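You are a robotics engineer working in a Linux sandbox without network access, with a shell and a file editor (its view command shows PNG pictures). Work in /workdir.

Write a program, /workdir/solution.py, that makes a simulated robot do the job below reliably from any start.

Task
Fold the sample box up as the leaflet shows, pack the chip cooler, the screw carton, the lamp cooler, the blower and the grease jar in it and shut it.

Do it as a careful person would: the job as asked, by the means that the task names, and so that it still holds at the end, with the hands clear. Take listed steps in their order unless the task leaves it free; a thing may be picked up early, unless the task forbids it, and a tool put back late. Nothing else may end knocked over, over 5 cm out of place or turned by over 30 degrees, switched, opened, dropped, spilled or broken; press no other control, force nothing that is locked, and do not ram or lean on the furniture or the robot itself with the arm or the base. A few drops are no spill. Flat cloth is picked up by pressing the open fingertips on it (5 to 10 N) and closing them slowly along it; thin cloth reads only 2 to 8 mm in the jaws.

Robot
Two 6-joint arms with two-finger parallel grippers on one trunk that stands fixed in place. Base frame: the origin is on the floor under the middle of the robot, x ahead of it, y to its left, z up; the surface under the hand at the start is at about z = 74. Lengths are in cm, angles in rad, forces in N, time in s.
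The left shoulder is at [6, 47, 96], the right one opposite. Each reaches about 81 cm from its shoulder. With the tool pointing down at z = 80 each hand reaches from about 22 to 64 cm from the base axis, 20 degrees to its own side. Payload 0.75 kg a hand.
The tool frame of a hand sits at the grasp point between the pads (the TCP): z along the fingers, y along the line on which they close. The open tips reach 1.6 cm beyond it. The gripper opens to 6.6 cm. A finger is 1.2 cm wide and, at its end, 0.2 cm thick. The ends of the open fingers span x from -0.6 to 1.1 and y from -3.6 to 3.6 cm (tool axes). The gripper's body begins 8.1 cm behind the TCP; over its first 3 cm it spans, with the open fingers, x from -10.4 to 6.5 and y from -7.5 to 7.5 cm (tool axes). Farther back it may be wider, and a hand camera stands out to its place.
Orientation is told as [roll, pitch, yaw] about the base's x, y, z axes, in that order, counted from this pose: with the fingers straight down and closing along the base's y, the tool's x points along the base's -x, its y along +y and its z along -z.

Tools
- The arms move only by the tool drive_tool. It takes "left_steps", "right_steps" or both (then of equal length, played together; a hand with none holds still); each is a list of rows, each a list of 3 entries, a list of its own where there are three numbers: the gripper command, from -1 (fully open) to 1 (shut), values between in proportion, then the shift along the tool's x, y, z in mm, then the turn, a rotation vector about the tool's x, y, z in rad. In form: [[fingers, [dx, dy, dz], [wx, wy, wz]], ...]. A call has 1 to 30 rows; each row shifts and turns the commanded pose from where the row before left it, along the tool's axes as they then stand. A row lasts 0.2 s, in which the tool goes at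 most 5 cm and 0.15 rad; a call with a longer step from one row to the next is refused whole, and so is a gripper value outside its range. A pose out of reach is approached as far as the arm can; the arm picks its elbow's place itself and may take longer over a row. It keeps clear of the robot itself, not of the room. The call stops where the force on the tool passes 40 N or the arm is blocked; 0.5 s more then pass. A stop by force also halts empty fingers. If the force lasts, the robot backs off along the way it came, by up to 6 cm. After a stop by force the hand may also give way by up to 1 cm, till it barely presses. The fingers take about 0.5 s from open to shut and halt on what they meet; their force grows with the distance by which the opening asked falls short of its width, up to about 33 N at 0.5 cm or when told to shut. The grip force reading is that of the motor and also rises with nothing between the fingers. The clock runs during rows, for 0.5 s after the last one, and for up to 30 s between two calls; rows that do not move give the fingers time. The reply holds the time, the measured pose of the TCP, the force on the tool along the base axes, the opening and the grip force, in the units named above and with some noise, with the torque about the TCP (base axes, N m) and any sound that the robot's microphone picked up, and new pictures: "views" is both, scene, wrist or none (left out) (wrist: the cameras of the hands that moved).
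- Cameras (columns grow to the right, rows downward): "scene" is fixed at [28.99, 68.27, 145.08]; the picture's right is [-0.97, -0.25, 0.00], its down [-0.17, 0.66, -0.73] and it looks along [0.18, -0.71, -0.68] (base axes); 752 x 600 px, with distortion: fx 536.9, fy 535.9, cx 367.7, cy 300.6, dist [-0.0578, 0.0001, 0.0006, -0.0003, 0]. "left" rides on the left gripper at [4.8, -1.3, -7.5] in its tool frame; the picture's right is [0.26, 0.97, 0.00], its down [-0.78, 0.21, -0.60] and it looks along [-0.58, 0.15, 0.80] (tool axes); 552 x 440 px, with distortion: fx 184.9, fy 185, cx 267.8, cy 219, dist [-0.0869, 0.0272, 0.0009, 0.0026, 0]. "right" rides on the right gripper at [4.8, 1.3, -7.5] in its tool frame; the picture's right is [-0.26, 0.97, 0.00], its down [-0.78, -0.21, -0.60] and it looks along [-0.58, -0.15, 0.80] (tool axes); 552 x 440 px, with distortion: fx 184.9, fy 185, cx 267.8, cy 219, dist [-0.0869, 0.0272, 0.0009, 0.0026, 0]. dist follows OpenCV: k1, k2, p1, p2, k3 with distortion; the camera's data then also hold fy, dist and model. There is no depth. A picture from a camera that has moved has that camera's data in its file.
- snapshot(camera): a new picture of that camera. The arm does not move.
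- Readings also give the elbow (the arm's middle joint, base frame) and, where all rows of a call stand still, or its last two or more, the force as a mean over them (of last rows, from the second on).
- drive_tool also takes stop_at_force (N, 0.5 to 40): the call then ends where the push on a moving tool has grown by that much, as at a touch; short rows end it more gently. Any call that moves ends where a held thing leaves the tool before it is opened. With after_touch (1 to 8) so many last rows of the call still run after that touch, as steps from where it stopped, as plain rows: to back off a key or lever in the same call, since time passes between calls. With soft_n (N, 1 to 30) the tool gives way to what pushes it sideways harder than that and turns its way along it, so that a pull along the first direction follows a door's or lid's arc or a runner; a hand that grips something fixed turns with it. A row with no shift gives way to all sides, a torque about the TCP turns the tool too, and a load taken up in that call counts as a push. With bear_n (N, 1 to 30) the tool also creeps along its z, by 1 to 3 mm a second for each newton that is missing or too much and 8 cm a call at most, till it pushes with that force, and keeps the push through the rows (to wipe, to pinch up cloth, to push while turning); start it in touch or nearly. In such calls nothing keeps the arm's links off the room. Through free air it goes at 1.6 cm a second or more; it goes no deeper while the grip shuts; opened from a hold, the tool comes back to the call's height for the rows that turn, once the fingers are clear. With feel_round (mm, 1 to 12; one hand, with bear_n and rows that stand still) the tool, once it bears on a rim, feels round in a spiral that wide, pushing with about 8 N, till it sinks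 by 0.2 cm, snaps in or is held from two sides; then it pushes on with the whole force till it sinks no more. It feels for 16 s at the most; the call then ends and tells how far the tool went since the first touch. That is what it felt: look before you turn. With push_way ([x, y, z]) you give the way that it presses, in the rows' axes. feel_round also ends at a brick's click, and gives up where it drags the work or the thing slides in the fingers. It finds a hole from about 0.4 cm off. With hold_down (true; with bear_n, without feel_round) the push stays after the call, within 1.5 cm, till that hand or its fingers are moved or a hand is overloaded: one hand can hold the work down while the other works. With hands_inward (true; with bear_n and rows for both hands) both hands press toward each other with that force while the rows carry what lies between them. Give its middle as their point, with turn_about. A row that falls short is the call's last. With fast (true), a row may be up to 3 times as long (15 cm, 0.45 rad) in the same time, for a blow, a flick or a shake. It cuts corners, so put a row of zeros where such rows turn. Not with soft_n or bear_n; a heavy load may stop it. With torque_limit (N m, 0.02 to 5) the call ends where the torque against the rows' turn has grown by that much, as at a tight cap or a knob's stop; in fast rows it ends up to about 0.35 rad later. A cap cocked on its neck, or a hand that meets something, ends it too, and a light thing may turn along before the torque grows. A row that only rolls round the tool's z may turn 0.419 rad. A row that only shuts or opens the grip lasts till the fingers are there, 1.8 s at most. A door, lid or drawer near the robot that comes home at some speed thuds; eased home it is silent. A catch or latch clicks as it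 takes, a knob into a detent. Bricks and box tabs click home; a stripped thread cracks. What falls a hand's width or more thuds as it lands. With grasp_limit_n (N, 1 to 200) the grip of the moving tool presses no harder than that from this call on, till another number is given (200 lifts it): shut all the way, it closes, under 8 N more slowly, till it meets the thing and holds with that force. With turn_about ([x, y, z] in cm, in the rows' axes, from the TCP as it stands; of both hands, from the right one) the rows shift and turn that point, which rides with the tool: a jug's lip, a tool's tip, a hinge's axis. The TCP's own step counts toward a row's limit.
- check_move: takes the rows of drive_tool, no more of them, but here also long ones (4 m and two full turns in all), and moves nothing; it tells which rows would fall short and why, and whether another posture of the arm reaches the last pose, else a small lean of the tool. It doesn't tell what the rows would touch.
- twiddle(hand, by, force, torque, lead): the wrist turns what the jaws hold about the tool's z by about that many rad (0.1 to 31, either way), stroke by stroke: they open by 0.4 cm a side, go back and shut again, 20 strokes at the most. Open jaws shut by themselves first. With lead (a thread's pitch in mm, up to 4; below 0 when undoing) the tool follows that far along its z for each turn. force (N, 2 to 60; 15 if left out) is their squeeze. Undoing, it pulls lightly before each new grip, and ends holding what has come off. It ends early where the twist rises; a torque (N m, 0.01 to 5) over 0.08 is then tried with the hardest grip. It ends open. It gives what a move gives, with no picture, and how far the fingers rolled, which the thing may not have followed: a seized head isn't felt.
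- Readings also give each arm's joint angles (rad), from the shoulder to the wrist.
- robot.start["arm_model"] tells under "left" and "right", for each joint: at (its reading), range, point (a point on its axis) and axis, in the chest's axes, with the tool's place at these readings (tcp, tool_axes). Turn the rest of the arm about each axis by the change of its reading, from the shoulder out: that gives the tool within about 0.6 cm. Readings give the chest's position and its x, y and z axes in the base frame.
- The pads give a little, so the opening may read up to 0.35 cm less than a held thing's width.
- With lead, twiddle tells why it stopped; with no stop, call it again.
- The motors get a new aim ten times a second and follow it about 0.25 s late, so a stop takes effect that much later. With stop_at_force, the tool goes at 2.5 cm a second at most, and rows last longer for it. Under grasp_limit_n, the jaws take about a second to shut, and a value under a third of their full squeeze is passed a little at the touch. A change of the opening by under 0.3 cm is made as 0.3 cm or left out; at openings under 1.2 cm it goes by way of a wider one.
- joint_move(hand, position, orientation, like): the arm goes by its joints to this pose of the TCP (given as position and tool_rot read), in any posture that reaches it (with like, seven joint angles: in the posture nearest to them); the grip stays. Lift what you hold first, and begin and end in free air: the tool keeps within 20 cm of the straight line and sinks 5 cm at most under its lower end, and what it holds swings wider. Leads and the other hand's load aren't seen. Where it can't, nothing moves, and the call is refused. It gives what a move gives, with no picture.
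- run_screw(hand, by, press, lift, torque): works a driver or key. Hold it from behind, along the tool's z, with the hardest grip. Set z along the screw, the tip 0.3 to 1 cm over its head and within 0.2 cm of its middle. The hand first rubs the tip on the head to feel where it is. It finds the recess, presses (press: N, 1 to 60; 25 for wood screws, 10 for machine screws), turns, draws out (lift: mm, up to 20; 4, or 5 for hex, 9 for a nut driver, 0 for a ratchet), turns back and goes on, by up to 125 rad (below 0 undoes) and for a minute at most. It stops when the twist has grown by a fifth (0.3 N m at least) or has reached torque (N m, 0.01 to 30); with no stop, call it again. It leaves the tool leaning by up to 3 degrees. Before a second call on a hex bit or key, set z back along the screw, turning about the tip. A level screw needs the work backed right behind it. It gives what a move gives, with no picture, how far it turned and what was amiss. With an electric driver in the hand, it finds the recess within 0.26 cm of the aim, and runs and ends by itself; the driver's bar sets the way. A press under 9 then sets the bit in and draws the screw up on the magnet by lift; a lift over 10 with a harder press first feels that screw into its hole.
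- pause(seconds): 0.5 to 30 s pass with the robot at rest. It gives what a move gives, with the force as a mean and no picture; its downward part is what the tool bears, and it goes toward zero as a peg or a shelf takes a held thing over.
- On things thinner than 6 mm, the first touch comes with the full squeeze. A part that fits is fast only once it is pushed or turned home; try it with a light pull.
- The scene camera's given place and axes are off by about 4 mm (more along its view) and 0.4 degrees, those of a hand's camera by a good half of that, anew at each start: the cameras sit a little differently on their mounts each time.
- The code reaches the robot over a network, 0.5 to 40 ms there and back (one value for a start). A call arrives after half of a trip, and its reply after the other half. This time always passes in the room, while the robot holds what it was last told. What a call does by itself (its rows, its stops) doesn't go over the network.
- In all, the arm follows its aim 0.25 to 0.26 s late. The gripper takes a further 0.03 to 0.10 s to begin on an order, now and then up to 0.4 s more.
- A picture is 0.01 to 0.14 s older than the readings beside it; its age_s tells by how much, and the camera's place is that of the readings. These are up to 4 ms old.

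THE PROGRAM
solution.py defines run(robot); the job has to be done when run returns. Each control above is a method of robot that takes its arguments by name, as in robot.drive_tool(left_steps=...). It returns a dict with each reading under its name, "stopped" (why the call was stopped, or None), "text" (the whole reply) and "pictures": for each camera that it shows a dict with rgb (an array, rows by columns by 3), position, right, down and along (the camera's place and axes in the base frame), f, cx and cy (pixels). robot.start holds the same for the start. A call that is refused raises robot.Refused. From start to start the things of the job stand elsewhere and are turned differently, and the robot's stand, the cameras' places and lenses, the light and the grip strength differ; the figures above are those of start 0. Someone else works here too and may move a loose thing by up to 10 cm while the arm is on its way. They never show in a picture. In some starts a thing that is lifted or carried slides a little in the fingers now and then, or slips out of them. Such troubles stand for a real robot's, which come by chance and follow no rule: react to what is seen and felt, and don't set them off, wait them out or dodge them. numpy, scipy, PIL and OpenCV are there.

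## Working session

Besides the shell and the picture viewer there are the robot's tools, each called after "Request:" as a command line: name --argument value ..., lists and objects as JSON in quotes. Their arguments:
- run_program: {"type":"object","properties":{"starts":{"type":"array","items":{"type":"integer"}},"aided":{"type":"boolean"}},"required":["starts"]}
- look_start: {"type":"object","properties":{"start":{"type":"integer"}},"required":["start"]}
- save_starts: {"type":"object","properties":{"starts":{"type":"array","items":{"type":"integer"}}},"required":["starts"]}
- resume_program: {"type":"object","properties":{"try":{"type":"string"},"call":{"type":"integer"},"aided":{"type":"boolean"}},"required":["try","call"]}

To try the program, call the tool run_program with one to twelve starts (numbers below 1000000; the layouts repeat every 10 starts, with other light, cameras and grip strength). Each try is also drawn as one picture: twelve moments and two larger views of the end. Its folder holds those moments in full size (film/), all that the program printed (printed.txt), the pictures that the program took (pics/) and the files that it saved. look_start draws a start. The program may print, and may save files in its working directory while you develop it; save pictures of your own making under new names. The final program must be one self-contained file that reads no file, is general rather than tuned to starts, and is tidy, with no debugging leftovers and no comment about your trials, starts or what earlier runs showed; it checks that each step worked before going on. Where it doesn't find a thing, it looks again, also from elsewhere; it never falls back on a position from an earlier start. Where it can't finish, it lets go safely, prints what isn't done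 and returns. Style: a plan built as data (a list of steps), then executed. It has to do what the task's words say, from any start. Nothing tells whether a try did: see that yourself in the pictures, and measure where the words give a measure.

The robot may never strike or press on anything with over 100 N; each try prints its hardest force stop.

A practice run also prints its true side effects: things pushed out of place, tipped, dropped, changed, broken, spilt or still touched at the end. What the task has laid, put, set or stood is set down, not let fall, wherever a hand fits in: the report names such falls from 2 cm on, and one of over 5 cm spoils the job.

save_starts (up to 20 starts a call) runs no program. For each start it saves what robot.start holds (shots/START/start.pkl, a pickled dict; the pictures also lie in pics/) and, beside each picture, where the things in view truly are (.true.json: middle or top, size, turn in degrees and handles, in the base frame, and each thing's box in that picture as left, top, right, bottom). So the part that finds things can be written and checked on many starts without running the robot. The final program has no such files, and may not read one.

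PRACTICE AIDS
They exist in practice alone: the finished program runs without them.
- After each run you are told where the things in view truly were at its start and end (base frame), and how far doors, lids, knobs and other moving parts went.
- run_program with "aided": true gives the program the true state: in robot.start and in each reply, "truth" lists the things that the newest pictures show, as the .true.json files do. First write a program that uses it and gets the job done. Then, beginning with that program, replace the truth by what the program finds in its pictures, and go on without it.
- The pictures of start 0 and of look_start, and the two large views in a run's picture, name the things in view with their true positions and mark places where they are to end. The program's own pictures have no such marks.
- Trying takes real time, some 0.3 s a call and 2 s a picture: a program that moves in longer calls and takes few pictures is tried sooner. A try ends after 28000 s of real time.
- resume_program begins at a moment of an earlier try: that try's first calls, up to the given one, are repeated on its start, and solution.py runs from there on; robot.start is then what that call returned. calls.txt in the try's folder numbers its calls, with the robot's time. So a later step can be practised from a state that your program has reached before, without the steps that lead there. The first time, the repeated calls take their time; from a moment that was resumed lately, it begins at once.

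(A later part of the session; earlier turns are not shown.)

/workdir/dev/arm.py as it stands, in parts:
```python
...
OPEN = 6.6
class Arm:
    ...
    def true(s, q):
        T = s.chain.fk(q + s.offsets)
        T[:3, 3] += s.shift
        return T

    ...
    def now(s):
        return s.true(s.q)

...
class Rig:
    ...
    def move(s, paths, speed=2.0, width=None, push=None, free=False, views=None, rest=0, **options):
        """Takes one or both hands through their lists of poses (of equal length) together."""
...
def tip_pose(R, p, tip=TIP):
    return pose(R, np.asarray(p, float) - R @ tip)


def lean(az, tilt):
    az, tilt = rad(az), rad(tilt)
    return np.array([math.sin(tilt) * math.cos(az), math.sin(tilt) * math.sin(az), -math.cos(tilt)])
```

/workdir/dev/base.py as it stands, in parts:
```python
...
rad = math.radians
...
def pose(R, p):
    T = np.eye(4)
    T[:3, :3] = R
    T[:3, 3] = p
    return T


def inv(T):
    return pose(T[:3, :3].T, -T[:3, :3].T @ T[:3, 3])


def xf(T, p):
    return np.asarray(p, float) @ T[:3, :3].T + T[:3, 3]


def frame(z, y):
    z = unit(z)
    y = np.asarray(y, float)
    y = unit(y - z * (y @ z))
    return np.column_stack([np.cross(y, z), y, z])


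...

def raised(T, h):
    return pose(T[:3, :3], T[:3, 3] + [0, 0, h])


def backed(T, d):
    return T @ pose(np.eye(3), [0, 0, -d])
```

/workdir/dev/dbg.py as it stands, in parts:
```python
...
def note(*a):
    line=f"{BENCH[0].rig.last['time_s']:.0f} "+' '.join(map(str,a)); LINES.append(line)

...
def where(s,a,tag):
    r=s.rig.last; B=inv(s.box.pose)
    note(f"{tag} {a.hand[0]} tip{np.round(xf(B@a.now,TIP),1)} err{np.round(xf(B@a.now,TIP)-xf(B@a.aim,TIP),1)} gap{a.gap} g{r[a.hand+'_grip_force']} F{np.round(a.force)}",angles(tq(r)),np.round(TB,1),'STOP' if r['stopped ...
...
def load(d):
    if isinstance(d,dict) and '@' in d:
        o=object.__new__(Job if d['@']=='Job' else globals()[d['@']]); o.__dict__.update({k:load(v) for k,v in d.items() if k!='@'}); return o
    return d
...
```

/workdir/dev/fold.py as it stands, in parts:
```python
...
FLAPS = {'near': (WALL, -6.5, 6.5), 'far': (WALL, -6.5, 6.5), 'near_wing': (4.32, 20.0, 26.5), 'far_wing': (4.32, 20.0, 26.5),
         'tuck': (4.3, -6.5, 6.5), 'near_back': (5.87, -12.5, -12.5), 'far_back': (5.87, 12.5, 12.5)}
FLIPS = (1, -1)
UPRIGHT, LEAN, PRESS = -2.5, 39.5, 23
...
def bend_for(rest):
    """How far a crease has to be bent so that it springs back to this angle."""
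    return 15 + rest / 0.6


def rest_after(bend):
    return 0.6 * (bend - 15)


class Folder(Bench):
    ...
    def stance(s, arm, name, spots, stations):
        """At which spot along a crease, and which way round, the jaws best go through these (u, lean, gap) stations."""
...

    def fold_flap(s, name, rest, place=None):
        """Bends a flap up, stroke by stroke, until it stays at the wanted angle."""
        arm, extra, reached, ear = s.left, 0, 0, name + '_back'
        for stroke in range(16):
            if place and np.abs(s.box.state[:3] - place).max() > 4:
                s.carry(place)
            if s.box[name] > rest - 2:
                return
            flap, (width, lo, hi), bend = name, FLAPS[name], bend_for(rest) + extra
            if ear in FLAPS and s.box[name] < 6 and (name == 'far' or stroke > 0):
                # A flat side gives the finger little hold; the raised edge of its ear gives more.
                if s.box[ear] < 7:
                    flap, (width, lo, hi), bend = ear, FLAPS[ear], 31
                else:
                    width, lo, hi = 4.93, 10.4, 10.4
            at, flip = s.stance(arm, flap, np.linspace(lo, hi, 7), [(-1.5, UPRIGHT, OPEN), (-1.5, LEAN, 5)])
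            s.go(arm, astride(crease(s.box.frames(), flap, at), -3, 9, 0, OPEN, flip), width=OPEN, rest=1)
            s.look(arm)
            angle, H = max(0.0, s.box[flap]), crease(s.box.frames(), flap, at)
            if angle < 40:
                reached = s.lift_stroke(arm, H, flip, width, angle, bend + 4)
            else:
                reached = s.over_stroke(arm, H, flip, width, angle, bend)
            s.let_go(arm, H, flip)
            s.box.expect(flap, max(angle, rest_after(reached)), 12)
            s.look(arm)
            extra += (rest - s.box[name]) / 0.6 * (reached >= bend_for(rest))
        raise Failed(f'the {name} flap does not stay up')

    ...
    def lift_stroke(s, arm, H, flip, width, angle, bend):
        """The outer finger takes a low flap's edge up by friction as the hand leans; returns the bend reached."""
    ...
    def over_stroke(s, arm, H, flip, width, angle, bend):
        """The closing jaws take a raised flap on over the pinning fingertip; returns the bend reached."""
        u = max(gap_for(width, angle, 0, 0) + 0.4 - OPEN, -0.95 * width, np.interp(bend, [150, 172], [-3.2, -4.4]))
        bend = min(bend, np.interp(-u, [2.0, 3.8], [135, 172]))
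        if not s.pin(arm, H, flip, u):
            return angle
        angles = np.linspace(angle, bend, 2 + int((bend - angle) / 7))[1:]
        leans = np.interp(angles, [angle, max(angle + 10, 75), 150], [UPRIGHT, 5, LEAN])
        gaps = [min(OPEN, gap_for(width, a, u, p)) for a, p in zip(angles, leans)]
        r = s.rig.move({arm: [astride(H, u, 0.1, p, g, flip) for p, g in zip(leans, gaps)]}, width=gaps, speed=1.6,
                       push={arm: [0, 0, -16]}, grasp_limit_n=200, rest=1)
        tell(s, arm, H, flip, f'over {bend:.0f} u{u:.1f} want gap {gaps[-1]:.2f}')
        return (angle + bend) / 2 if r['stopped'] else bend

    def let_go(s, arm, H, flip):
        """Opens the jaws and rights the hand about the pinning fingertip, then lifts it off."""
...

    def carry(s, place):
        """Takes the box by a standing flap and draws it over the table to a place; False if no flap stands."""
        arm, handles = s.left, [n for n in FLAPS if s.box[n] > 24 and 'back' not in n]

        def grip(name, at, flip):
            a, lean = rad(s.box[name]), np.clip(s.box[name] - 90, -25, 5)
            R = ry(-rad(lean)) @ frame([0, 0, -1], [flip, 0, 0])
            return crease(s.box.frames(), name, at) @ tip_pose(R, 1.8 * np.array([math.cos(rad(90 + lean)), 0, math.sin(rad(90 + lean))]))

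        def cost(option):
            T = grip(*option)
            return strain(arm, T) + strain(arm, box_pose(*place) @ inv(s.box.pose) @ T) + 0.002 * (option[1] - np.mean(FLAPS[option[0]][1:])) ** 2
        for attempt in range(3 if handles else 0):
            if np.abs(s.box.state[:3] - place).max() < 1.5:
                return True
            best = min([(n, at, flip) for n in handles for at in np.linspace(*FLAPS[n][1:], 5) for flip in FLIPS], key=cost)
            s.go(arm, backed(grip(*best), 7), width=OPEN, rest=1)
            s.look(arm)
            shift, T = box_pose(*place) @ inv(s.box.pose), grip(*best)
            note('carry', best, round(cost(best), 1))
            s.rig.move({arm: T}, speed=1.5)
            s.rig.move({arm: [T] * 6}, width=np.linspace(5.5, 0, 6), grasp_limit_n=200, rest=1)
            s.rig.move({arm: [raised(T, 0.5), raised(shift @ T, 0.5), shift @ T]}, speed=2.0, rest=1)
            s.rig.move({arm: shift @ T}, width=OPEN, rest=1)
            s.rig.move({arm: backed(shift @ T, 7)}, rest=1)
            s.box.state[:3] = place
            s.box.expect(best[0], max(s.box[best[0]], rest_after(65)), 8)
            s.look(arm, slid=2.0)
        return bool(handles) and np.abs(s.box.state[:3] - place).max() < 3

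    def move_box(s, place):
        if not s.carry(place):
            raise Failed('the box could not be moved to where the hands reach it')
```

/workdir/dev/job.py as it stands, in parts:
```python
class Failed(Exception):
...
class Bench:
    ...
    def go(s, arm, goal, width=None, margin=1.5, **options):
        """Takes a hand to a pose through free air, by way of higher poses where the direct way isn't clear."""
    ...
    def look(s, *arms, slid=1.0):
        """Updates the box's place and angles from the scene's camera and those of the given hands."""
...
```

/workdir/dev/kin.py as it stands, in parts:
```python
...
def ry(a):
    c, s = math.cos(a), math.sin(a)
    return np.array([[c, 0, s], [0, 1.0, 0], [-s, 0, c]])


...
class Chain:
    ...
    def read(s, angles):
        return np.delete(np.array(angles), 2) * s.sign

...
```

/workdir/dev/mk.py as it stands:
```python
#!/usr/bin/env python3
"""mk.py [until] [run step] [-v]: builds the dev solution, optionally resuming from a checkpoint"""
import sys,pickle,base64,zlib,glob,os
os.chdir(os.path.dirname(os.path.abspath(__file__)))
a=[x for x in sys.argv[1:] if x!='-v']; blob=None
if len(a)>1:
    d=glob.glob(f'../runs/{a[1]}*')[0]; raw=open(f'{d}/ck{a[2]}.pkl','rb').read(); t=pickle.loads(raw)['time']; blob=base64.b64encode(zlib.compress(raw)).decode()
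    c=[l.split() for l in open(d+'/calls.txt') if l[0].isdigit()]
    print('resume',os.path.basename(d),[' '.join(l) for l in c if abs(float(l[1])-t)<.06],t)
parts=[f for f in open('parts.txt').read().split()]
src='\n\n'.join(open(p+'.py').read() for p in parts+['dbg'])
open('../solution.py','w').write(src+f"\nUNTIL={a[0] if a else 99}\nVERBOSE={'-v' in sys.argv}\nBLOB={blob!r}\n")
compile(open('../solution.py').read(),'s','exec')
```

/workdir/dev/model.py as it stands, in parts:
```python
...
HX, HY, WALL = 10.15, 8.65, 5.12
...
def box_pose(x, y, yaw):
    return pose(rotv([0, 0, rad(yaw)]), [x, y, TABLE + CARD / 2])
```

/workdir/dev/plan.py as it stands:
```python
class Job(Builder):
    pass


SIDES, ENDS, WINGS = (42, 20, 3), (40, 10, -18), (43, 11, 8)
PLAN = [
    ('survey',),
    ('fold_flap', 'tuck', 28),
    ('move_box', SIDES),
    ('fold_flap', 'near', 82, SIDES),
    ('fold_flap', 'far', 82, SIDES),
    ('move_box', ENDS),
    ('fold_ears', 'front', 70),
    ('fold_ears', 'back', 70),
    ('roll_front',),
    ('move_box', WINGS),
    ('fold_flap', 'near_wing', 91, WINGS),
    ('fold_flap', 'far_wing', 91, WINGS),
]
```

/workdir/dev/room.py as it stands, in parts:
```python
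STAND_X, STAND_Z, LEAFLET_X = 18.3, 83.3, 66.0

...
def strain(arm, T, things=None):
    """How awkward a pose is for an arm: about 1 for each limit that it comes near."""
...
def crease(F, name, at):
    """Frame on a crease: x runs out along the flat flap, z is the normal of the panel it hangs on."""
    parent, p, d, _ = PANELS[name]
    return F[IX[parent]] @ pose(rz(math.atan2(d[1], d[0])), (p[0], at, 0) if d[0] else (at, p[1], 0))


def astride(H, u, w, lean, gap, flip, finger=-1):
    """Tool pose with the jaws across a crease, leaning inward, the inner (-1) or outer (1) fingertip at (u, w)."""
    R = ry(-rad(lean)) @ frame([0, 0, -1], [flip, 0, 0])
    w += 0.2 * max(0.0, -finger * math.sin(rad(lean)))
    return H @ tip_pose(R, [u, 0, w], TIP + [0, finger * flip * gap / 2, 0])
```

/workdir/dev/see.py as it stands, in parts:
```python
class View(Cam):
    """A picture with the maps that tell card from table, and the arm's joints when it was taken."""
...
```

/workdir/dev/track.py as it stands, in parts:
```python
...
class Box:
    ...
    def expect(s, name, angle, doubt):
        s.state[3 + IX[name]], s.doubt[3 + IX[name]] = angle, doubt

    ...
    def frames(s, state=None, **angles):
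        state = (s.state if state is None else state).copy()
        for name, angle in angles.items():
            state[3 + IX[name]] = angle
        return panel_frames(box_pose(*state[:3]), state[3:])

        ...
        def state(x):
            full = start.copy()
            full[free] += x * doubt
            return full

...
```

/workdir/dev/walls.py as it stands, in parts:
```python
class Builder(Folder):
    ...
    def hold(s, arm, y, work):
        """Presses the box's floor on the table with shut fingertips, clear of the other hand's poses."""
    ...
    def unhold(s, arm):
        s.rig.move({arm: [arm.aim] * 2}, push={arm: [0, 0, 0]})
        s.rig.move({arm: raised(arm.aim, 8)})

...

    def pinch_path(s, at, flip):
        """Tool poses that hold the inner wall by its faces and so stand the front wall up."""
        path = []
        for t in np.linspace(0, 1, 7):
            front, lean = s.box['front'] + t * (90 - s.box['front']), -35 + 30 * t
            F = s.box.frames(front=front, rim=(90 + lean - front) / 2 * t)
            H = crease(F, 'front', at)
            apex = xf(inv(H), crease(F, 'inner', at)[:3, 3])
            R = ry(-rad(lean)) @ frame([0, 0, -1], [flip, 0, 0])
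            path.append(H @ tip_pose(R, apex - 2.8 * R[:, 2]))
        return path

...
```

```bash
cd /workdir/dev; python3 - <<'E'
s=open('fold.py').read()
s=s.replace('''    def carry(s''','''    def drag_blank(s, y):
        """Draws the flat blank, under the fingertips, away from the things and till its near side juts over the table's edge."""
        arm = s.left
        for attempt in range(4):
            jut = xf(s.box.pose, [[-HX - WALL, at, 0] for at in (-4, 4)])[:, 0].min()
            shift = np.array([TABLE_EDGE - 3 - jut, y - s.box.state[1], 0])
            if abs(shift[0]) < 0.8 and abs(shift[1]) < 3:
                return
            spot = xf(s.box.pose, [0, 17, 0.1])
            T = min((tip_pose(frame(lean(0, 0), lean(a, 90)), spot) for a in range(0, 360, 30)), key=lambda T: strain(arm, T) + strain(arm, moved(T, shift)))
            s.go(arm, raised(T, 1.5), width=OPEN)
            s.rig.move({arm: T}, speed=0.5)
            s.rig.move({arm: [T] * 2}, push={arm: [0, 0, -15]})
            s.rig.move({arm: [moved(T, [0, min(4, abs(shift[1])), 0]), moved(T, shift)]}, speed=1.5, rest=1)
            where(s, arm, 'dragged')
            s.box.state[:2] += (arm.now[:3, 3] - T[:3, 3])[:2]
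            s.rig.move({arm: arm.aim}, push={arm: [0, 0, 0]})
            s.rig.move({arm: raised(arm.aim, 9)}, rest=1)
            s.look(arm, slid=2.0)
        raise Failed('the flat box could not be drawn to the edge of the table')

    def carry(s''')
s=s.replace("""            at, flip = s.stance(arm, flap, np.linspace(lo, hi, 7),""","""            elif name == 'near' and s.box[name] < 6:
                lo = hi = 4 * np.sign(s.box.state[2])
            at, flip = s.stance(arm, flap, np.linspace(lo, hi, 7),""")
open('fold.py','w').write(s)
s=open('base.py').read()
s=s.replace('''def raised(T, h):
    return pose(T[:3, :3], T[:3, 3] + [0, 0, h])
''','''def moved(T, shift):
    return pose(T[:3, :3], T[:3, 3] + shift)


def raised(T, h):
    return moved(T, [0, 0, h])
''')
open('base.py','w').write(s)
s=open('room.py').read()
s=s.replace("STAND_X, STAND_Z, LEAFLET_X = 18.3, 83.3, 66.0","STAND_X, STAND_Z, TABLE_EDGE, LEAFLET_X = 18.3, 83.3, 28.3, 66.0")
open('room.py','w').write(s)
s=open('plan.py').read()
s=s.replace("""    ('fold_flap', 'tuck', 28),
    ('move_box', SIDES),
    ('fold_flap', 'near', 82, SIDES),
""","""    ('drag_blank', 19),
    ('fold_flap', 'near', 28),
    ('fold_flap', 'near', 82, SIDES),
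""")
open('plan.py','w').write(s)
E
./mk.py 5 026 1
```

```text
resume 026_start1 ['41 107.1 s drive_tool', '42 107.1 s snapshot'] 107.1
```

Request:
resume_program --try "026_start1" --call 42 --aided true

```text
start 1: the program ran to its end; ended at 144 s after 33 calls; force stops 0; side effects: none; picture: runs/047_start1/film.png
truly, at the start (base frame, cm): sample box middle [42.0, 3.9, 74.1], turned 13.0 degrees; chip cooler middle [36.5, -21.9, 75.2], turned -65.0 degrees; sample box inside top [42.0, 4.0, 74.3], turned 13.0 degrees; screw carton middle [42.6, -34.2, 75.1], turned -107.0 degrees; lamp cooler middle [46.3, -25.4, 75.2], turned -98.0 degrees; blower middle [60.3, -19.6, 75.0], turned -125.0 degrees; grease jar middle [57.0, -35.9, 75.4], turned -105.0 degrees; sample box left side middle [29.6, 1.0, 74.1], turned to 0.0 degrees (shut 90.0, open 0.0); sample box left back ear middle [27.1, 11.9, 74.1], turned to 0.0 degrees (shut 90.0, open 0.0); sample box left front ear middle [32.1, -9.9, 74.1], turned to -0.0 degrees (shut 90.0, open 0.0); sample box back wall middle [39.5, 14.8, 74.1], turned to -0.0 degrees (shut 90.0, open 0.0); sample box front wall middle [44.5, -7.1, 74.1], turned to -0.0 degrees (shut 90.0, open 0.0); sample box wall top middle [45.2, -9.9, 74.1], turned to -0.0 degrees (shut 90.0, open 0.0); sample box left lid wing middle [25.6, 23.0, 74.1], turned to 0.0 degrees (shut 90.0, open 0.0); sample box inner wall middle [45.8, -12.6, 74.1], turned to -0.0 degrees (shut 90.0, open 0.0); sample box lid middle [37.1, 25.3, 74.1], turned to -0.0 degrees (shut 90.0, open 0.0)
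truly, at the end (base frame, cm): sample box middle [41.6, 14.9, 74.2], turned 12.0 degrees; chip cooler middle [36.5, -21.9, 75.2], turned -65.0 degrees; sample box inside top [41.6, 15.1, 74.3], turned 12.0 degrees; screw carton middle [42.6, -34.2, 75.1], turned -107.0 degrees; lamp cooler middle [46.3, -25.4, 75.2], turned -98.0 degrees; blower middle [60.3, -19.6, 75.0], turned -125.0 degrees; grease jar middle [57.0, -35.9, 75.4], turned -105.0 degrees; sample box lid middle [36.9, 36.3, 74.1], turned to -0.0 degrees (shut 90.0, open 0.0); sample box back wall middle [39.2, 25.9, 74.1], turned to 0.0 degrees (shut 90.0, open 0.0); sample box right lid wing middle [48.2, 39.2, 74.2], turned to 0.1 degrees (shut 90.0, open 0.0); sample box lid flap middle [34.7, 46.3, 74.2], turned to 0.1 degrees (shut 90.0, open 0.0); sample box left lid wing middle [25.4, 34.1, 74.2], turned to 0.1 degrees (shut 90.0, open 0.0); sample box right back ear middle [51.6, 28.5, 74.2], turned to 0.0 degrees (shut 90.0, open 0.0); sample box left back ear middle [26.8, 23.1, 74.2], turned to 0.0 degrees (shut 90.0, open 0.0); sample box right side middle [54.0, 17.6, 74.2], turned to 0.0 degrees (shut 90.0, open 0.0); sample box left side middle [29.2, 12.2, 74.2], turned to 0.0 degrees (shut 90.0, open 0.0)
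truly, parts that move: sample box left side turns from 90 (shut) to 0 (open) degrees: 0 at the start, 0 to 0 on the way, 0 at the end; sample box left back ear turns from 90 (shut) to 0 (open) degrees: 0 at the start, 0 to 0 on the way, 0 at the end; sample box left front ear turns from 90 (shut) to 0 (open) degrees: -0 at the start, -0 to -0 on the way, -0 at the end; sample box back wall turns from 90 (shut) to 0 (open) degrees: -0 at the start, -0 to -0 on the way, 0 at the end; sample box front wall turns from 90 (shut) to 0 (open) degrees: -0 at the start, -0 to -0 on the way, -0 at the end; sample box wall top turns from 90 (shut) to 0 (open) degrees: -0 at the start, -0 to -0 on the way, -0 at the end; sample box left lid wing turns from 90 (shut) to 0 (open) degrees: 0 at the start, 0 to 0.1 on the way, 0.1 at the end; sample box inner wall turns from 90 (shut) to 0 (open) degrees: -0 at the start, -0 to -0 on the way, -0 at the end
FAILED the flat box could not be drawn to the edge of the table
```

```bash
cd /workdir/dev; W=170 ./n | grep -v 'look\|stance' | sed 's/ nF-8 nB-8//' | head -60
```

```text
/workdir/runs/047_start1
107 == 1 drag_blank 19
117 dragged l tip[2.4 31.4 0.1] err[-0.4 -0.5 -0.] gap6.59 g0.0 F[7. -12. 8.] [41.9 8.2 12.] 
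125 dragged l tip[1.4 26.9 0.1] err[-0.4 -0.6 0.] gap6.59 g0.0 F[8. -12. 7.] [41.8 11. 13.] 
133 dragged l tip[0.9 24.2 0.1] err[-0.4 -0.6 -0.] gap6.59 g0.1 F[7. -12. 9.] [41.7 13.1 12.] 
141 dragged l tip[0.6 22.1 0.1] err[-0.3 -0.6 -0.] gap6.59 g0.0 F[8. -12. 9.] [41.6 14.9 12.] 
```

```bash
cd /workdir/dev; cat cam.py | head -30; cat > an15.py <<'E'
import pickle,json,glob
exec('\n'.join(open(p+'.py').read() for p in 'base kin cam model'.split()))
np.set_printoptions(suppress=True,linewidth=200,precision=1)
ims=[]
for k in range(20):
    r=pickle.load(open(f'../shots/{k}/start.pkl','rb')); v=View(r['pictures']['scene'])
    t=json.load(open(glob.glob(f'../shots/{k}/pics/*scene.true.json')[0])); t=t if isinstance(t,list) else t['things']
    b=[o for o in t if o['name']=='sample box'][0]; B=box_pose(*b['centre'][:2],b['yaw'])
    X,Y=np.meshgrid(np.arange(15,85,.2),np.arange(60,-50,-.2))
    uv=v.project(np.c_[X.ravel(),Y.ravel(),np.full(X.size,74.)]); uv=uv[0] if isinstance(uv,tuple) else uv
    im=cv2.remap(v.rgb,uv[:,0].reshape(X.shape).astype('f'),uv[:,1].reshape(X.shape).astype('f'),cv2.INTER_LINEAR)
    for x in (25,30,66): im[::8,int((x-15)/.2)]=[255,0,0]
    ims.append(im)
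    if k<10: print(k,b['centre'][:2],b['yaw'],'near',xf(B,[[-15.27,-5,0],[-15.27,5,0]])[:,0],'nB',xf(B,[-12.5,7.8,0])[:2],'fB',xf(B,[12.5,11,0])[:2],'wing',xf(B,[-13.97,24,0])[:2],'fF',xf(B,[12.5,-11,0])[:2])
cv2.imwrite('/tmp/o.png',cv2.resize(np.vstack([np.hstack(ims[:5]),np.hstack(ims[5:10])]),None,fx=.8,fy=.8,interpolation=cv2.INTER_AREA)[...,::-1])
E
python3 an15.py
```

```text
class Cam:
    def __init__(s, p):
        s.rgb = p.get('rgb')
        R = np.column_stack([p['right'], p['down'], p['along']])
        u, _, vt = np.linalg.svd(R)
        s.T = pose(u @ vt, p['position'])
        s.K = np.array([[p['f'], 0, p['cx']], [0, p.get('fy', p['f']), p['cy']], [0, 0, 1.0]])
        s.d = np.array(p.get('dist', np.zeros(5)), float)

    def pix(s, Pc):
        z = np.maximum(Pc[..., 2], 1e-3)
        x, y = Pc[..., 0] / z, Pc[..., 1] / z
        r2 = np.minimum(x * x + y * y, 6.0)
        k1, k2, p1, p2, k3 = s.d
        g = 1 + r2 * (k1 + r2 * (k2 + r2 * k3))
        return np.stack([s.K[0, 0] * (x * g + 2 * p1 * x * y + p2 * (r2 + 2 * x * x)) + s.K[0, 2],
                         s.K[1, 1] * (y * g + p1 * (r2 + 2 * y * y) + 2 * p2 * x * y) + s.K[1, 2]], -1)

    def proj(s, P):
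        return s.pix(xf(inv(s.T), P))

    def rays(s, uv):
        uv = np.asarray(uv, float).reshape(-1, 1, 2)
        n = cv2.undistortPointsIter(uv, s.K, s.d, None, None, (3, 30, 1e-7)).reshape(-1, 2)
        return np.c_[n, np.ones(len(n))] @ s.T[:3, :3].T

    def on_plane(s, uv, z):
        d = s.rays(uv)
        return s.T[:3, 3] + d * ((z - s.T[2, 3]) / d[:, 2])[:, None]Traceback (most recent call last):
  File "/workdir/dev/an15.py", line 6, in <module>
    r=pickle.load(open(f'../shots/{k}/start.pkl','rb')); v=View(r['pictures']['scene'])
                                                           ^^^^
NameError: name 'View' is not defined
```

View /tmp/o.png

```text
The path /tmp/o.png does not exist. Please provide a valid path.
```

```bash
cd /workdir/dev; sed -i 's/v=View(/v=Cam(/; s/v.project(/v.proj(/' an15.py; python3 an15.py
```

```text
0 [41.3, 3.5] 4.0 near [26.4 25.7] nB [28.3 10.4] fB [53.  15.3] wing [25.7 26.5] fF [54.5 -6.6]
1 [42.0, 3.9] 13.0 near [28.2 26. ] nB [28.1  8.7] fB [51.7 17.4] wing [23.  24.1] fF [56.7 -4. ]
2 [45.5, 3.9] 0.0 near [30.2 30.2] nB [33.  11.7] fB [58.  14.9] wing [31.5 27.9] fF [58.  -7.1]
3 [43.2, 5.6] 6.0 near [28.5 27.5] nB [30.  12.1] fB [54.5 17.8] wing [26.8 28. ] fF [56.8 -4. ]
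4 [41.3, 7.0] -9.0 near [25.4 27. ] nB [30.2 16.7] fB [55.4 15.9] wing [31.3 32.9] fF [51.9 -5.8]
5 [44.3, 5.5] -1.0 near [28.9 29.1] nB [31.9 13.5] fB [57.  16.3] wing [30.8 29.7] fF [56.6 -5.7]
6 [46.0, 6.7] -11.0 near [30.1 32. ] nB [35.2 16.7] fB [60.4 15.1] wing [36.9 32.9] fF [56.2 -6.5]
7 [47.7, 5.3] -3.0 near [32.2 32.7] nB [35.6 13.7] fB [60.8 15.6] wing [35. 30.] fF [59.6 -6.3]
8 [43.1, 4.1] -23.0 near [27.1 31. ] nB [34.6 16.2] fB [58.9  9.3] wing [39.6 31.7] fF [ 50.3 -10.9]
9 [42.6, 2.2] -15.0 near [26.6 29.1] nB [32.5 13. ] fB [57.5  9.6] wing [35.3 29. ] fF [ 51.8 -11.7]
```

View /tmp/o.png

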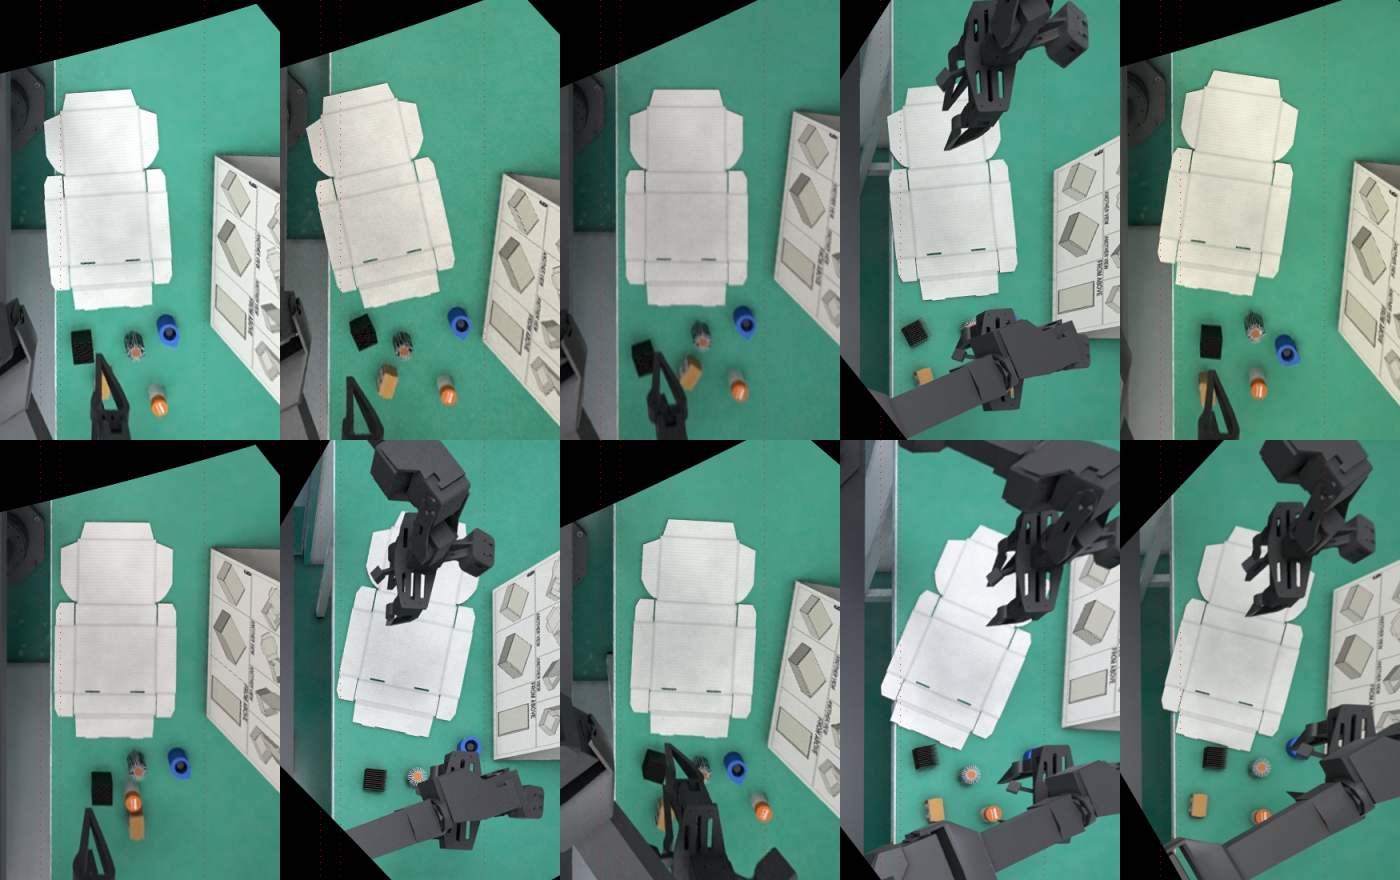

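```bash
cd /workdir/dev; python3 - <<'E'
s=open('fold.py').read()
a=s.index('    def drag_blank'); b=s.index('    def carry')
s=s[:a]+s[b:]
a=s.index('    def fold_flap'); b=s.index('    def pin')
s=s[:a]+'''    def purchase(s, name, stroke):
        """What to take a side by, as (flap, width, spots): lying flat on the table, its own edge gives a finger too little hold."""
        ear, (width, lo, hi) = name + '_back', FLAPS[name]
        if s.box[name] > 5:
            return name, width, np.linspace(lo, hi, 7)
        jut, at = min((xf(crease(s.box.frames(), name, at), [width, 0, 0])[0], at) for at in (lo, hi))
        if jut < TABLE_EDGE + 0.5 and stroke % 4 == 0:
            return name, width, [at]
        return (name, EAR_WIDTH, [10.4]) if s.box[ear] > 7 else (ear, FLAPS[ear][0], FLAPS[ear][1:2])

    def fold_side(s, name, rest, place=None):
        """Bends a side up, stroke by stroke, until it stays at the wanted angle."""
        arm, extra = s.left, 0
        for stroke in range(16):
            if s.box[name] > rest - 2:
                return
            if place and np.abs(s.box.state[:3] - place).max() > 4:
                s.carry(place)
            flap, width, spots = s.purchase(name, stroke)
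            at, flip = s.stance(arm, flap, spots, [(-1.5, UPRIGHT, OPEN), (-1.5, LEAN, 5)])
            s.go(arm, astride(crease(s.box.frames(), flap, at), -3, 9, 0, OPEN, flip), width=OPEN, rest=1)
            s.look(arm)
            angle, H, bend = max(0.0, s.box[flap]), crease(s.box.frames(), flap, at), bend_for(rest) + extra if flap == name else 28
            if angle < 40:
                reached = s.lift_stroke(arm, H, flip, width, angle, bend + 4)
            else:
                reached = s.over_stroke(arm, H, flip, width, angle, bend)
            s.let_go(arm, H, flip)
            s.box.expect(flap, max(angle, rest_after(reached)), 12)
            s.look(arm)
            extra += (rest - s.box[name]) / 0.6 * (reached >= bend_for(rest))
        raise Failed(f'the {name} side does not stay up')

'''+s[b:]
s=s.replace("FLIPS = (1, -1)","EAR_WIDTH = 4.93\nFLIPS = (1, -1)")
open('fold.py','w').write(s)
s=open('plan.py').read()
s=s.replace("    ('drag_blank', 19),\n","").replace("fold_flap","fold_side")
open('plan.py','w').write(s)
E
./mk.py 4 026 1
```

```text
resume 026_start1 ['41 107.1 s drive_tool', '42 107.1 s snapshot'] 107.1
```

Request:
resume_program --try "026_start1" --call 42 --aided true

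```text
start 1: the program ran to its end; ended at 722 s after 456 calls; force stops 9, the hardest at 44 N; side effects: none; picture: runs/048_start1/film.png
truly, at the start (base frame, cm): sample box middle [42.0, 3.9, 74.1], turned 13.0 degrees; chip cooler middle [36.5, -21.9, 75.2], turned -65.0 degrees; sample box inside top [42.0, 4.0, 74.3], turned 13.0 degrees; screw carton middle [42.6, -34.2, 75.1], turned -107.0 degrees; lamp cooler middle [46.3, -25.4, 75.2], turned -98.0 degrees; blower middle [60.3, -19.6, 75.0], turned -125.0 degrees; grease jar middle [57.0, -35.9, 75.4], turned -105.0 degrees; sample box left side middle [29.6, 1.0, 74.1], turned to 0.0 degrees (shut 90.0, open 0.0); sample box left back ear middle [27.1, 11.9, 74.1], turned to 0.0 degrees (shut 90.0, open 0.0); sample box left front ear middle [32.1, -9.9, 74.1], turned to -0.0 degrees (shut 90.0, open 0.0); sample box back wall middle [39.5, 14.8, 74.1], turned to -0.0 degrees (shut 90.0, open 0.0); sample box front wall middle [44.5, -7.1, 74.1], turned to -0.0 degrees (shut 90.0, open 0.0); sample box wall top middle [45.2, -9.9, 74.1], turned to -0.0 degrees (shut 90.0, open 0.0); sample box left lid wing middle [25.6, 23.0, 74.1], turned to 0.0 degrees (shut 90.0, open 0.0); sample box inner wall middle [45.8, -12.6, 74.1], turned to -0.0 degrees (shut 90.0, open 0.0); sample box lid middle [37.1, 25.3, 74.1], turned to -0.0 degrees (shut 90.0, open 0.0)
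truly, at the end (base frame, cm): sample box middle [37.3, 18.9, 74.2], turned 5.0 degrees; chip cooler middle [36.5, -21.9, 75.2], turned -65.0 degrees; sample box inside top [37.2, 19.1, 74.3], turned 5.0 degrees; screw carton middle [42.6, -34.2, 75.1], turned -107.0 degrees; lamp cooler middle [46.3, -25.4, 75.2], turned -98.0 degrees; blower middle [60.3, -19.6, 75.0], turned -125.0 degrees; grease jar middle [57.0, -35.9, 75.4], turned -105.0 degrees; sample box right side middle [47.7, 19.7, 76.7], turned to 81.9 degrees (shut 90.0, open 0.0); sample box right back ear middle [46.9, 30.9, 76.7], turned to -2.0 degrees (shut 90.0, open 0.0); sample box right front ear middle [48.7, 8.5, 76.7], turned to -2.5 degrees (shut 90.0, open 0.0); sample box back wall middle [36.4, 30.1, 74.1], turned to -0.0 degrees (shut 90.0, open 0.0); sample box front wall middle [38.1, 7.7, 74.2], turned to 0.1 degrees (shut 90.0, open 0.0); sample box wall top middle [38.4, 4.8, 74.2], turned to 0.0 degrees (shut 90.0, open 0.0); sample box right lid wing middle [47.1, 42.0, 74.2], turned to 0.1 degrees (shut 90.0, open 0.0); sample box left side middle [26.5, 18.0, 76.6], turned to 76.1 degrees (shut 90.0, open 0.0); sample box inner wall middle [38.6, 2.0, 74.2], turned to 0.0 degrees (shut 90.0, open 0.0)
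truly, parts that move: sample box left side turns from 90 (shut) to 0 (open) degrees: 0 at the start, -0.5 to 136.9 on the way, 76.1 at the end; sample box left back ear turns from 90 (shut) to 0 (open) degrees: 0 at the start, -4.6 to 29.8 on the way, 2.6 at the end; sample box left front ear turns from 90 (shut) to 0 (open) degrees: -0 at the start, -5.2 to -0 on the way, -1 at the end; sample box back wall turns from 90 (shut) to 0 (open) degrees: -0 at the start, -2.2 to 7.5 on the way, -0 at the end; sample box front wall turns from 90 (shut) to 0 (open) degrees: -0 at the start, -0 to 0.7 on the way, 0.1 at the end; sample box wall top turns from 90 (shut) to 0 (open) degrees: -0 at the start, -0 to -0 on the way, 0 at the end; sample box left lid wing turns from 90 (shut) to 0 (open) degrees: 0 at the start, 0 to 0.1 on the way, 0.1 at the end; sample box inner wall turns from 90 (shut) to 0 (open) degrees: -0 at the start, -0 to -0 on the way, 0 at the end
SHORT ['row 13 (row 13: joint 6 at its end (1 is at the shoulder); short by 0.3 cm and 0.035 rad)']
SHORT ['row 3 (row 3: joint 4 at its end (1 is at the shoulder); short by 1.0 cm and 0.052 rad)']
SHORT ['row 11 (row 11: joint 6 at its end (1 is at the shoulder); short by 0.3 cm and 0.035 rad)']
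SHORT ['row 4 (row 4: joint 4 at its end (1 is at the shoulder); short by 2.1 cm and 0.052 rad)']
SHORT ['row 10 (row 10: joint 6 at its end (1 is at the shoulder); short by 0.4 cm and 0.035 rad)']
SHORT ['row 4 (row 4: joint 4 at its end (1 is at the shoulder); short by 1.1 cm and 0.052 rad)']
```

```bash
cd /workdir/dev; W=170 ./n | grep -v 'look\|stance' | sed 's/ nF-8 nB-8//' | head -50
```

```text
/workdir/runs/048_start1
107 == 1 fold_side near 28
123 lift [26.9 18.5 6.4] [-1.6 0.2] [3.3 1.6] gap5.09 g0.1 F[-2. 2. 16.] [42.2 3.9 13.] 
143 lift [15.7 11.5 6.5] [-0.5 0.2] [5.1 1.3] gap5.74 g2.6 F[-1. 3. 17.] [42.1 4. 13.] 
144 lift [32.4 26.5 6.4] [-0.3 0.2] [3.4 1.9] gap4.03 g0.1 F[1. 5. 17.] [42.1 4.1 13.] 
162 lift [17. 10.5 6.4] [-0.7 0.2] [5.6 1.4] gap6.38 g6.8 F[-0. 6. 20.] nB15 [42.1 4. 13.] 
164 lift [32.3 24.5 6.3] [-0.7 0.3] [5. 2.8] gap6.25 g6.6 F[-3. 16. 28.] nB30 [42.1 4. 13.] 
186 lift [30.7 18.5 6.3] [-1.7 0.2] [4.4 2.1] gap6.37 g7.3 F[-9. 4. 22.] n18 nB24 fB1 K2 [42.2 4. 13.] 
187 lift [58. 39.5 5.8] [-1.8 0.2] [3. 3.5] gap5.83 g7.8 F[-23. 2. 33.] n41 nB28 fB7 K8 [42.1 4.1 13.] 
206 lift [42.6 14.5 6.2] [-1.8 0.2] [4.3 1.7] gap6.29 g7.5 F[-6. 6. 20.] n37 nB12 fB1 [42.2 4. 13.] 
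207 lift [65.7 31.5 5.6] [-1.8 0.2] [3.4 2.9] gap5.87 g6.4 F[-17. 0. 27.] n57 nB12 fB1 [42.2 4.1 13.] 
212 == 2 fold_side near 82 (42, 20, 3)
214 carry ('near', (-3.25), -1) 1.7
227 carry ('near', (-6.5), -1) 0.9
237 carry ('near', (-6.5), -1) 0.9
260 lift [58.3 18.5 5.8] [-1.9 0.1] [3.8 2.] gap5.99 g7.1 F[-11. 4. 24.] n50 nB12 fB1 [45. 20.7 5.] 
260 STOP row 5 (left hand)
262 lift [89.1 39.5 4.8] [-1.9 0.3] [2.4 3.1] gap5.22 g2.6 F[8. -7. 4.] n75 nB12 fB1 [45. 20.6 5.] STOP
280 lift [72.8 18.5 5.1] [-2.1 0.1] [3.3 1.9] gap5.59 g4.6 F[-12. 4. 25.] n52 nB12 fB1 [45.7 20.8 6.] 
280 STOP row 5 (left hand)
282 lift [110.5 39.5 3.3] [-2.1 0.2] [1.1 2.4] gap3.93 g0.0 F[9. -5. 6.] n91 nB12 fB1 [45.7 20.8 6.] STOP
293 STOP row 14 (left hand)
296 over 149 u-2.7 want gap 1.38 [-2.2 0.2] [-0.4 1.2] gap2.03 g2.1 F[11. -7. 2.] n112 nB3 fB1 [46.1 20.8 6.] STOP
304 carry ('near', (-6.5), -1) 0.9
319 STOP row 14 (left hand)
323 over 152 u-3.3 want gap 1.58 [-2.7 0.3] [-1.4 1.4] gap1.71 g3.4 F[10. -7. 4.] n136 nF-5 nB-5 fB1 [42.5 20.3 3.] STOP
334 STOP row 13 (left hand)
337 over 152 u-3.3 want gap 1.58 [-2.5 0.3] [-1.1 1.3] gap1.67 g3.5 F[10. -7. 3.] n135 nF-4 nB-3 fB1 [42.6 20.3 3.] STOP
349 STOP row 10 (left hand)
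351 over 152 u-3.3 want gap 1.58 [-2.5 0.2] [-0.4 1.4] gap2.38 g0.0 F[10. -7. 4.] n116 nF-1 nB2 fB1 [42.8 20.3 3.] STOP
363 STOP row 10 (left hand)
365 over 152 u-3.3 want gap 1.58 [-2.1 0.2] [-0.1 1.3] gap2.3 g0.1 F[8. -6. 4.] n113 nF-1 nB2 fB1 [42.6 20.3 3.] STOP
376 STOP row 12 (left hand)
379 over 152 u-3.3 want gap 1.58 [-2.4 0.3] [-1. 1.3] gap1.73 g2.9 F[11. -7. 2.] n134 nF-2 fB1 [42.7 20.3 3.] STOP
384 == 3 fold_side far 82 (42, 20, 3)
401 lift [15.7 11.5 6.5] [-0.5 0.1] [4.2 1.] gap4.81 g1.7 F[6. -4. 17.] n77 nF-1 nB2 fB1 [42.6 20.4 3.] 
419 lift [17.4 11.5 6.4] [-0.5 0.1] [4.2 0.9] gap4.75 g1.0 F[1. 0. 17.] n77 nF-1 nB2 fB1 [42.4 20.5 3.] 
436 lift [17.5 10.5 6.5] [-0.5 0.1] [4.4 0.9] gap5.02 g1.7 F[1. -3. 16.] n77 nF-1 nB2 fB1 [42.3 20.5 3.] 
454 lift [17.8 10.5 6.5] [-0.7 0.1] [5.6 1.2] gap6.44 g7.5 F[-1. 3. 19.] n77 nF-1 nB2 fB13 [42.2 20.5 3.] 
455 lift [32.2 23.5 6.4] [-0.8 0.1] [5.2 2.3] gap6.37 g6.9 F[4. 8. 23.] n77 nF-1 nB2 fB24 [42.3 20.4 3.] 
477 lift [27.9 18.5 6.4] [-2. 0.1] [4. 2.1] gap6.35 g6.9 F[18. -6. 13.] n77 f22 nF-1 nB2 fB20 K2 [42.1 20.4 4.] 
479 lift [55.1 39.5 5.9] [-2. 0.2] [2.6 3.8] gap5.79 g6.8 F[12. 0. 11.] n74 f47 nF-1 nB2 fB22 K2 [42.1 20.4 4.] 
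479 STOP row 1 (left hand): the held thing left the tool; the commanded pose is now the 
500 lift [48.2 18.5 6.] [-2.1 0.2] [3.7 2.] gap6.06 g6.8 F[19. -8. 12.] n74 f47 nF-1 nB2 fB7 [41.1 20.3 4.] 
501 lift [76.3 39.5 5.3] [-2.2 0.2] [2. 3.4] gap5.24 g4.5 F[12. -4. 13.] n74 f77 nF-1 nB2 fB7 [41. 20.3 4.] 
520 lift [67.3 18.5 5.3] [-2.5 0.1] [0.7 1.1] gap3.42 g2.5 F[4. -5. 17.] n74 f93 nF-1 nB2 fB7 [39. 20.2 3.] 
527 carry ('near', (-6.5), -1) 5.2
560 over 146 u-2.5 want gap 1.42 [-2.4 0.3] [-0.8 1.1] gap1.81 g0.1 F[2. 0. 3.] n76 f100 nF-1 nB2 fB6 [41. 18.5 13.] 
582 carry ('near', (-3.25), -1) 0.0
613 over 152 u-3.3 want gap 1.58 [-3.2 0.3] [-1. 1.4] gap2.43 g0.2 F[3. -1. 3.] n76 f97 nF-1 nB2 fB6 [40.5 18.2 9.] 
```

```bash
cd /workdir/dev; python3 - <<'E'
s=open('fold.py').read()
a=s.index('    def carry'); b=s.index('    def move_box')
s=s[:a]+'''    def wall_grip(s, name, at, flip, angle=None, depth=1.8):
        """Tool pose with the jaws on either face of a side that stands at an angle."""
        lean = np.clip(s.box[name] - 90, -25, 5) if angle is None else angle - 90
        R = ry(-rad(lean)) @ frame([0, 0, -1], [flip, 0, 0])
        return crease(s.box.frames(), name, at) @ tip_pose(R, -depth * R[:, 2])

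    def take_side(s, options, cost):
        """Pinches a standing side with the left hand, in the one of the (side, spot, flip) options that costs least."""
        arm, best = s.left, min(options, key=cost)
        note('take', best, round(cost(best), 1))
        s.go(arm, backed(s.wall_grip(*best), 7), width=OPEN, rest=1)
        s.look(arm)
        T = s.wall_grip(*best)
        s.rig.move({arm: T}, speed=1.5)
        s.rig.move({arm: [T] * 6}, width=np.linspace(5.5, 0, 6), grasp_limit_n=200, rest=1)
        s.box.expect(best[0], max(s.box[best[0]], rest_after(65)), 8)
        return best, T

    def leave_side(s, T):
        s.rig.move({s.left: T}, width=5, rest=1)
        s.rig.move({s.left: backed(T, 7)}, width=OPEN, rest=1)

    def handles(s):
        return [(n, at, flip) for n in ('near', 'far') if s.box[n] > 24 for at in (-5, -2.5, 0, 2.5, 5) for flip in FLIPS]

    def carry(s, place):
        """Takes the box by a standing side and draws it over the table to a place."""
        arm = s.left

        def cost(option):
            T = s.wall_grip(*option)
            return strain(arm, T) + strain(arm, box_pose(*place) @ inv(s.box.pose) @ T) + 0.02 * option[1] ** 2
        for attempt in range(3 if s.handles() else 0):
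            if (np.abs(s.box.state[:3] - place) < [1.5, 1.5, 4]).all():
                return True
            _, T = s.take_side(s.handles(), cost)
            goal = box_pose(*place) @ inv(s.box.pose) @ T
            s.rig.move({arm: [raised(T, 0.5), raised(goal, 0.5), goal]}, speed=2.0, rest=1)
            s.leave_side(goal)
            s.box.state[:3] = place
            s.look(arm, slid=2.0)
        return (np.abs(s.box.state[:3] - place) < [3, 3, 6]).all()

'''+s[b:]
s=s.replace("np.abs(s.box.state[:3] - place).max() > 4","(np.abs(s.box.state[:3] - place) > [3, 3, 7]).any()")
open('fold.py','w').write(s)
s=open('walls.py').read()
a=s.index('    def pinch_path')
s=s[:a]+'''    def front_path(s, at, flip, stations, finger):
        H = crease(s.box.frames(), 'front', at)
        return [astride(H, *station, flip, finger) for station in stations]

    def front_stance(s, spots, stations, finger):
        things = s.things(['front', 'rim', 'inner'])

        def cost(option):
            return sum(strain(s.right, T, things) for T in s.front_path(*option, stations, finger)) + 0.02 * option[0] ** 2
        best = min([(at, flip) for at in spots for flip in FLIPS], key=cost)
        note('front', best, round(cost(best), 1))
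        return best

    def raise_front(s):
        """Tips the box so that a fingertip gets under the front flap, then stands the front wall up."""
        arm = s.right
        arc = [(8.3 * math.cos(rad(a)), 8.3 * math.sin(rad(a)) + 0.45, -38, 0) for a in range(0, 101, 20)]
        stance = s.front_stance((-5, -3), arc[::2], -1)
        s.go(arm, s.front_path(*stance, [(13, 6, -38, 0)], -1)[0], width=0)
        _, T = s.take_side([h for h in s.handles() if h[0] == 'near' and h[1] >= 0], lambda h: strain(s.left, s.wall_grip(*h)) + 0.1 * h[1])
        s.rig.move({arm: s.front_path(*stance, [(12.5, 0.6, -38, 0)], -1)}, speed=1.5)
        s.rig.move({s.left: raised(T, 4)}, speed=1.0, rest=1)
        where(s, s.left, 'tipped')
        s.rig.move({arm: s.front_path(*stance, arc[:1], -1)}, speed=1.0, rest=1, views='scene')
        where(s, arm, 'under')
        s.rig.move({s.left: T}, speed=1.0, rest=1)
        s.leave_side(T)
        for name in ('front', 'rim', 'inner'):
            s.box.expect(name, 8, 10)
        s.hold(s.left, 2.0, s.front_path(*stance, arc[::2], -1))
        s.rig.move({arm: s.front_path(*stance, arc, -1)}, speed=1.2, rest=1, views='scene')
        where(s, arm, 'upright')
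        s.rig.move({arm: s.front_path(*stance, [(5, 8, -38, 0), (10, 8, -38, 0), (13, 12, -30, 0)], -1)}, speed=2.0, rest=1)
        s.unhold(s.left)
        for name, angle in (('front', 45), ('rim', 5), ('inner', 5)):
            s.box.expect(name, angle, 12)
        s.look(arm, s.left)

    def roll_front(s):
        """Pushes the front wall upright and rolls the inner wall over the ears until its tabs click home."""
        arm = s.right
        over = [(8.4 * math.cos(rad(a)), 8.4 * math.sin(rad(a)), -38, 0) for a in np.linspace(s.box['front'] - 20, 95, 5)]
        over += [(-2.0, 8.3, -38, 2.2), (-3.2, 7.3, -36, 3.8), (-3.9, 6.0, -27, 4.6)]
        down = [(0.15, 3.6, -18, 4.6), (0.15, 3.0, -10, 4.3), (0.15, 2.3, -6, 3.5), (0.15, 1.8, -4, 2.3), (0.15, 1.4, -2, 1.2)]
        stance = s.front_stance((-4, -2, 0), [over[0], over[4], over[-1], (-1, 1.4, -2, 1.2)], -1)
        s.hold(s.left, 2.5, s.front_path(*stance, over[::2], -1) + s.front_path(*stance, down[::2], 1))
        s.go(arm, backed(s.front_path(*stance, over[:1], -1)[0], 5), width=0, rest=1)
        s.look(arm, slid=0.5)
        s.rig.move({arm: s.front_path(*stance, over[:5], -1)}, speed=1.2)
        where(s, arm, 'upright')
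        for k, (T, g) in enumerate(zip(s.front_path(*stance, over[5:], -1) + s.front_path(*stance, down, 1), over[5:] + down)):
            s.rig.move({arm: T}, width=[g[3]], speed=1.0, views='scene' if k in (2, 5) else None, grasp_limit_n=200)
            where(s, arm, 'roll')
        s.rig.move({arm: T}, width=0, rest=2)
        where(s, arm, 'shut')
        s.rig.move({arm: T}, width=4, rest=2)
        s.rig.move({arm: backed(T, 8)}, rest=1)
        for name in ('front', 'rim', 'inner'):
            s.box.expect(name, 90, 3)
        s.unhold(s.left)
        s.look(arm, s.left, slid=0.5)
'''
s=s.replace("push={arm: [0, 0, -16]}","push={arm: [0, 0, -20]}")
open('walls.py','w').write(s)
s=open('plan.py').read()
s=s[:s.index('SIDES,')]+'''SIDES, ENDS, FRONT = (42, 20, 3), (40, 12, -10), (40, 5, -12)
PLAN = [
    ('survey',),
    ('fold_side', 'near', 28),
    ('fold_side', 'near', 82, SIDES),
    ('fold_side', 'far', 82, SIDES),
    ('move_box', ENDS),
    ('fold_ears', 'front', 75),
    ('fold_ears', 'back', 75),
    ('raise_front',),
    ('move_box', FRONT),
    ('roll_front',),
]
'''
open('plan.py','w').write(s)
E
./mk.py 7 048 4
```

```text
resume 048_start1 ['496 722.2 s drive_tool', '497 722.2 s snapshot'] 722.2
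```

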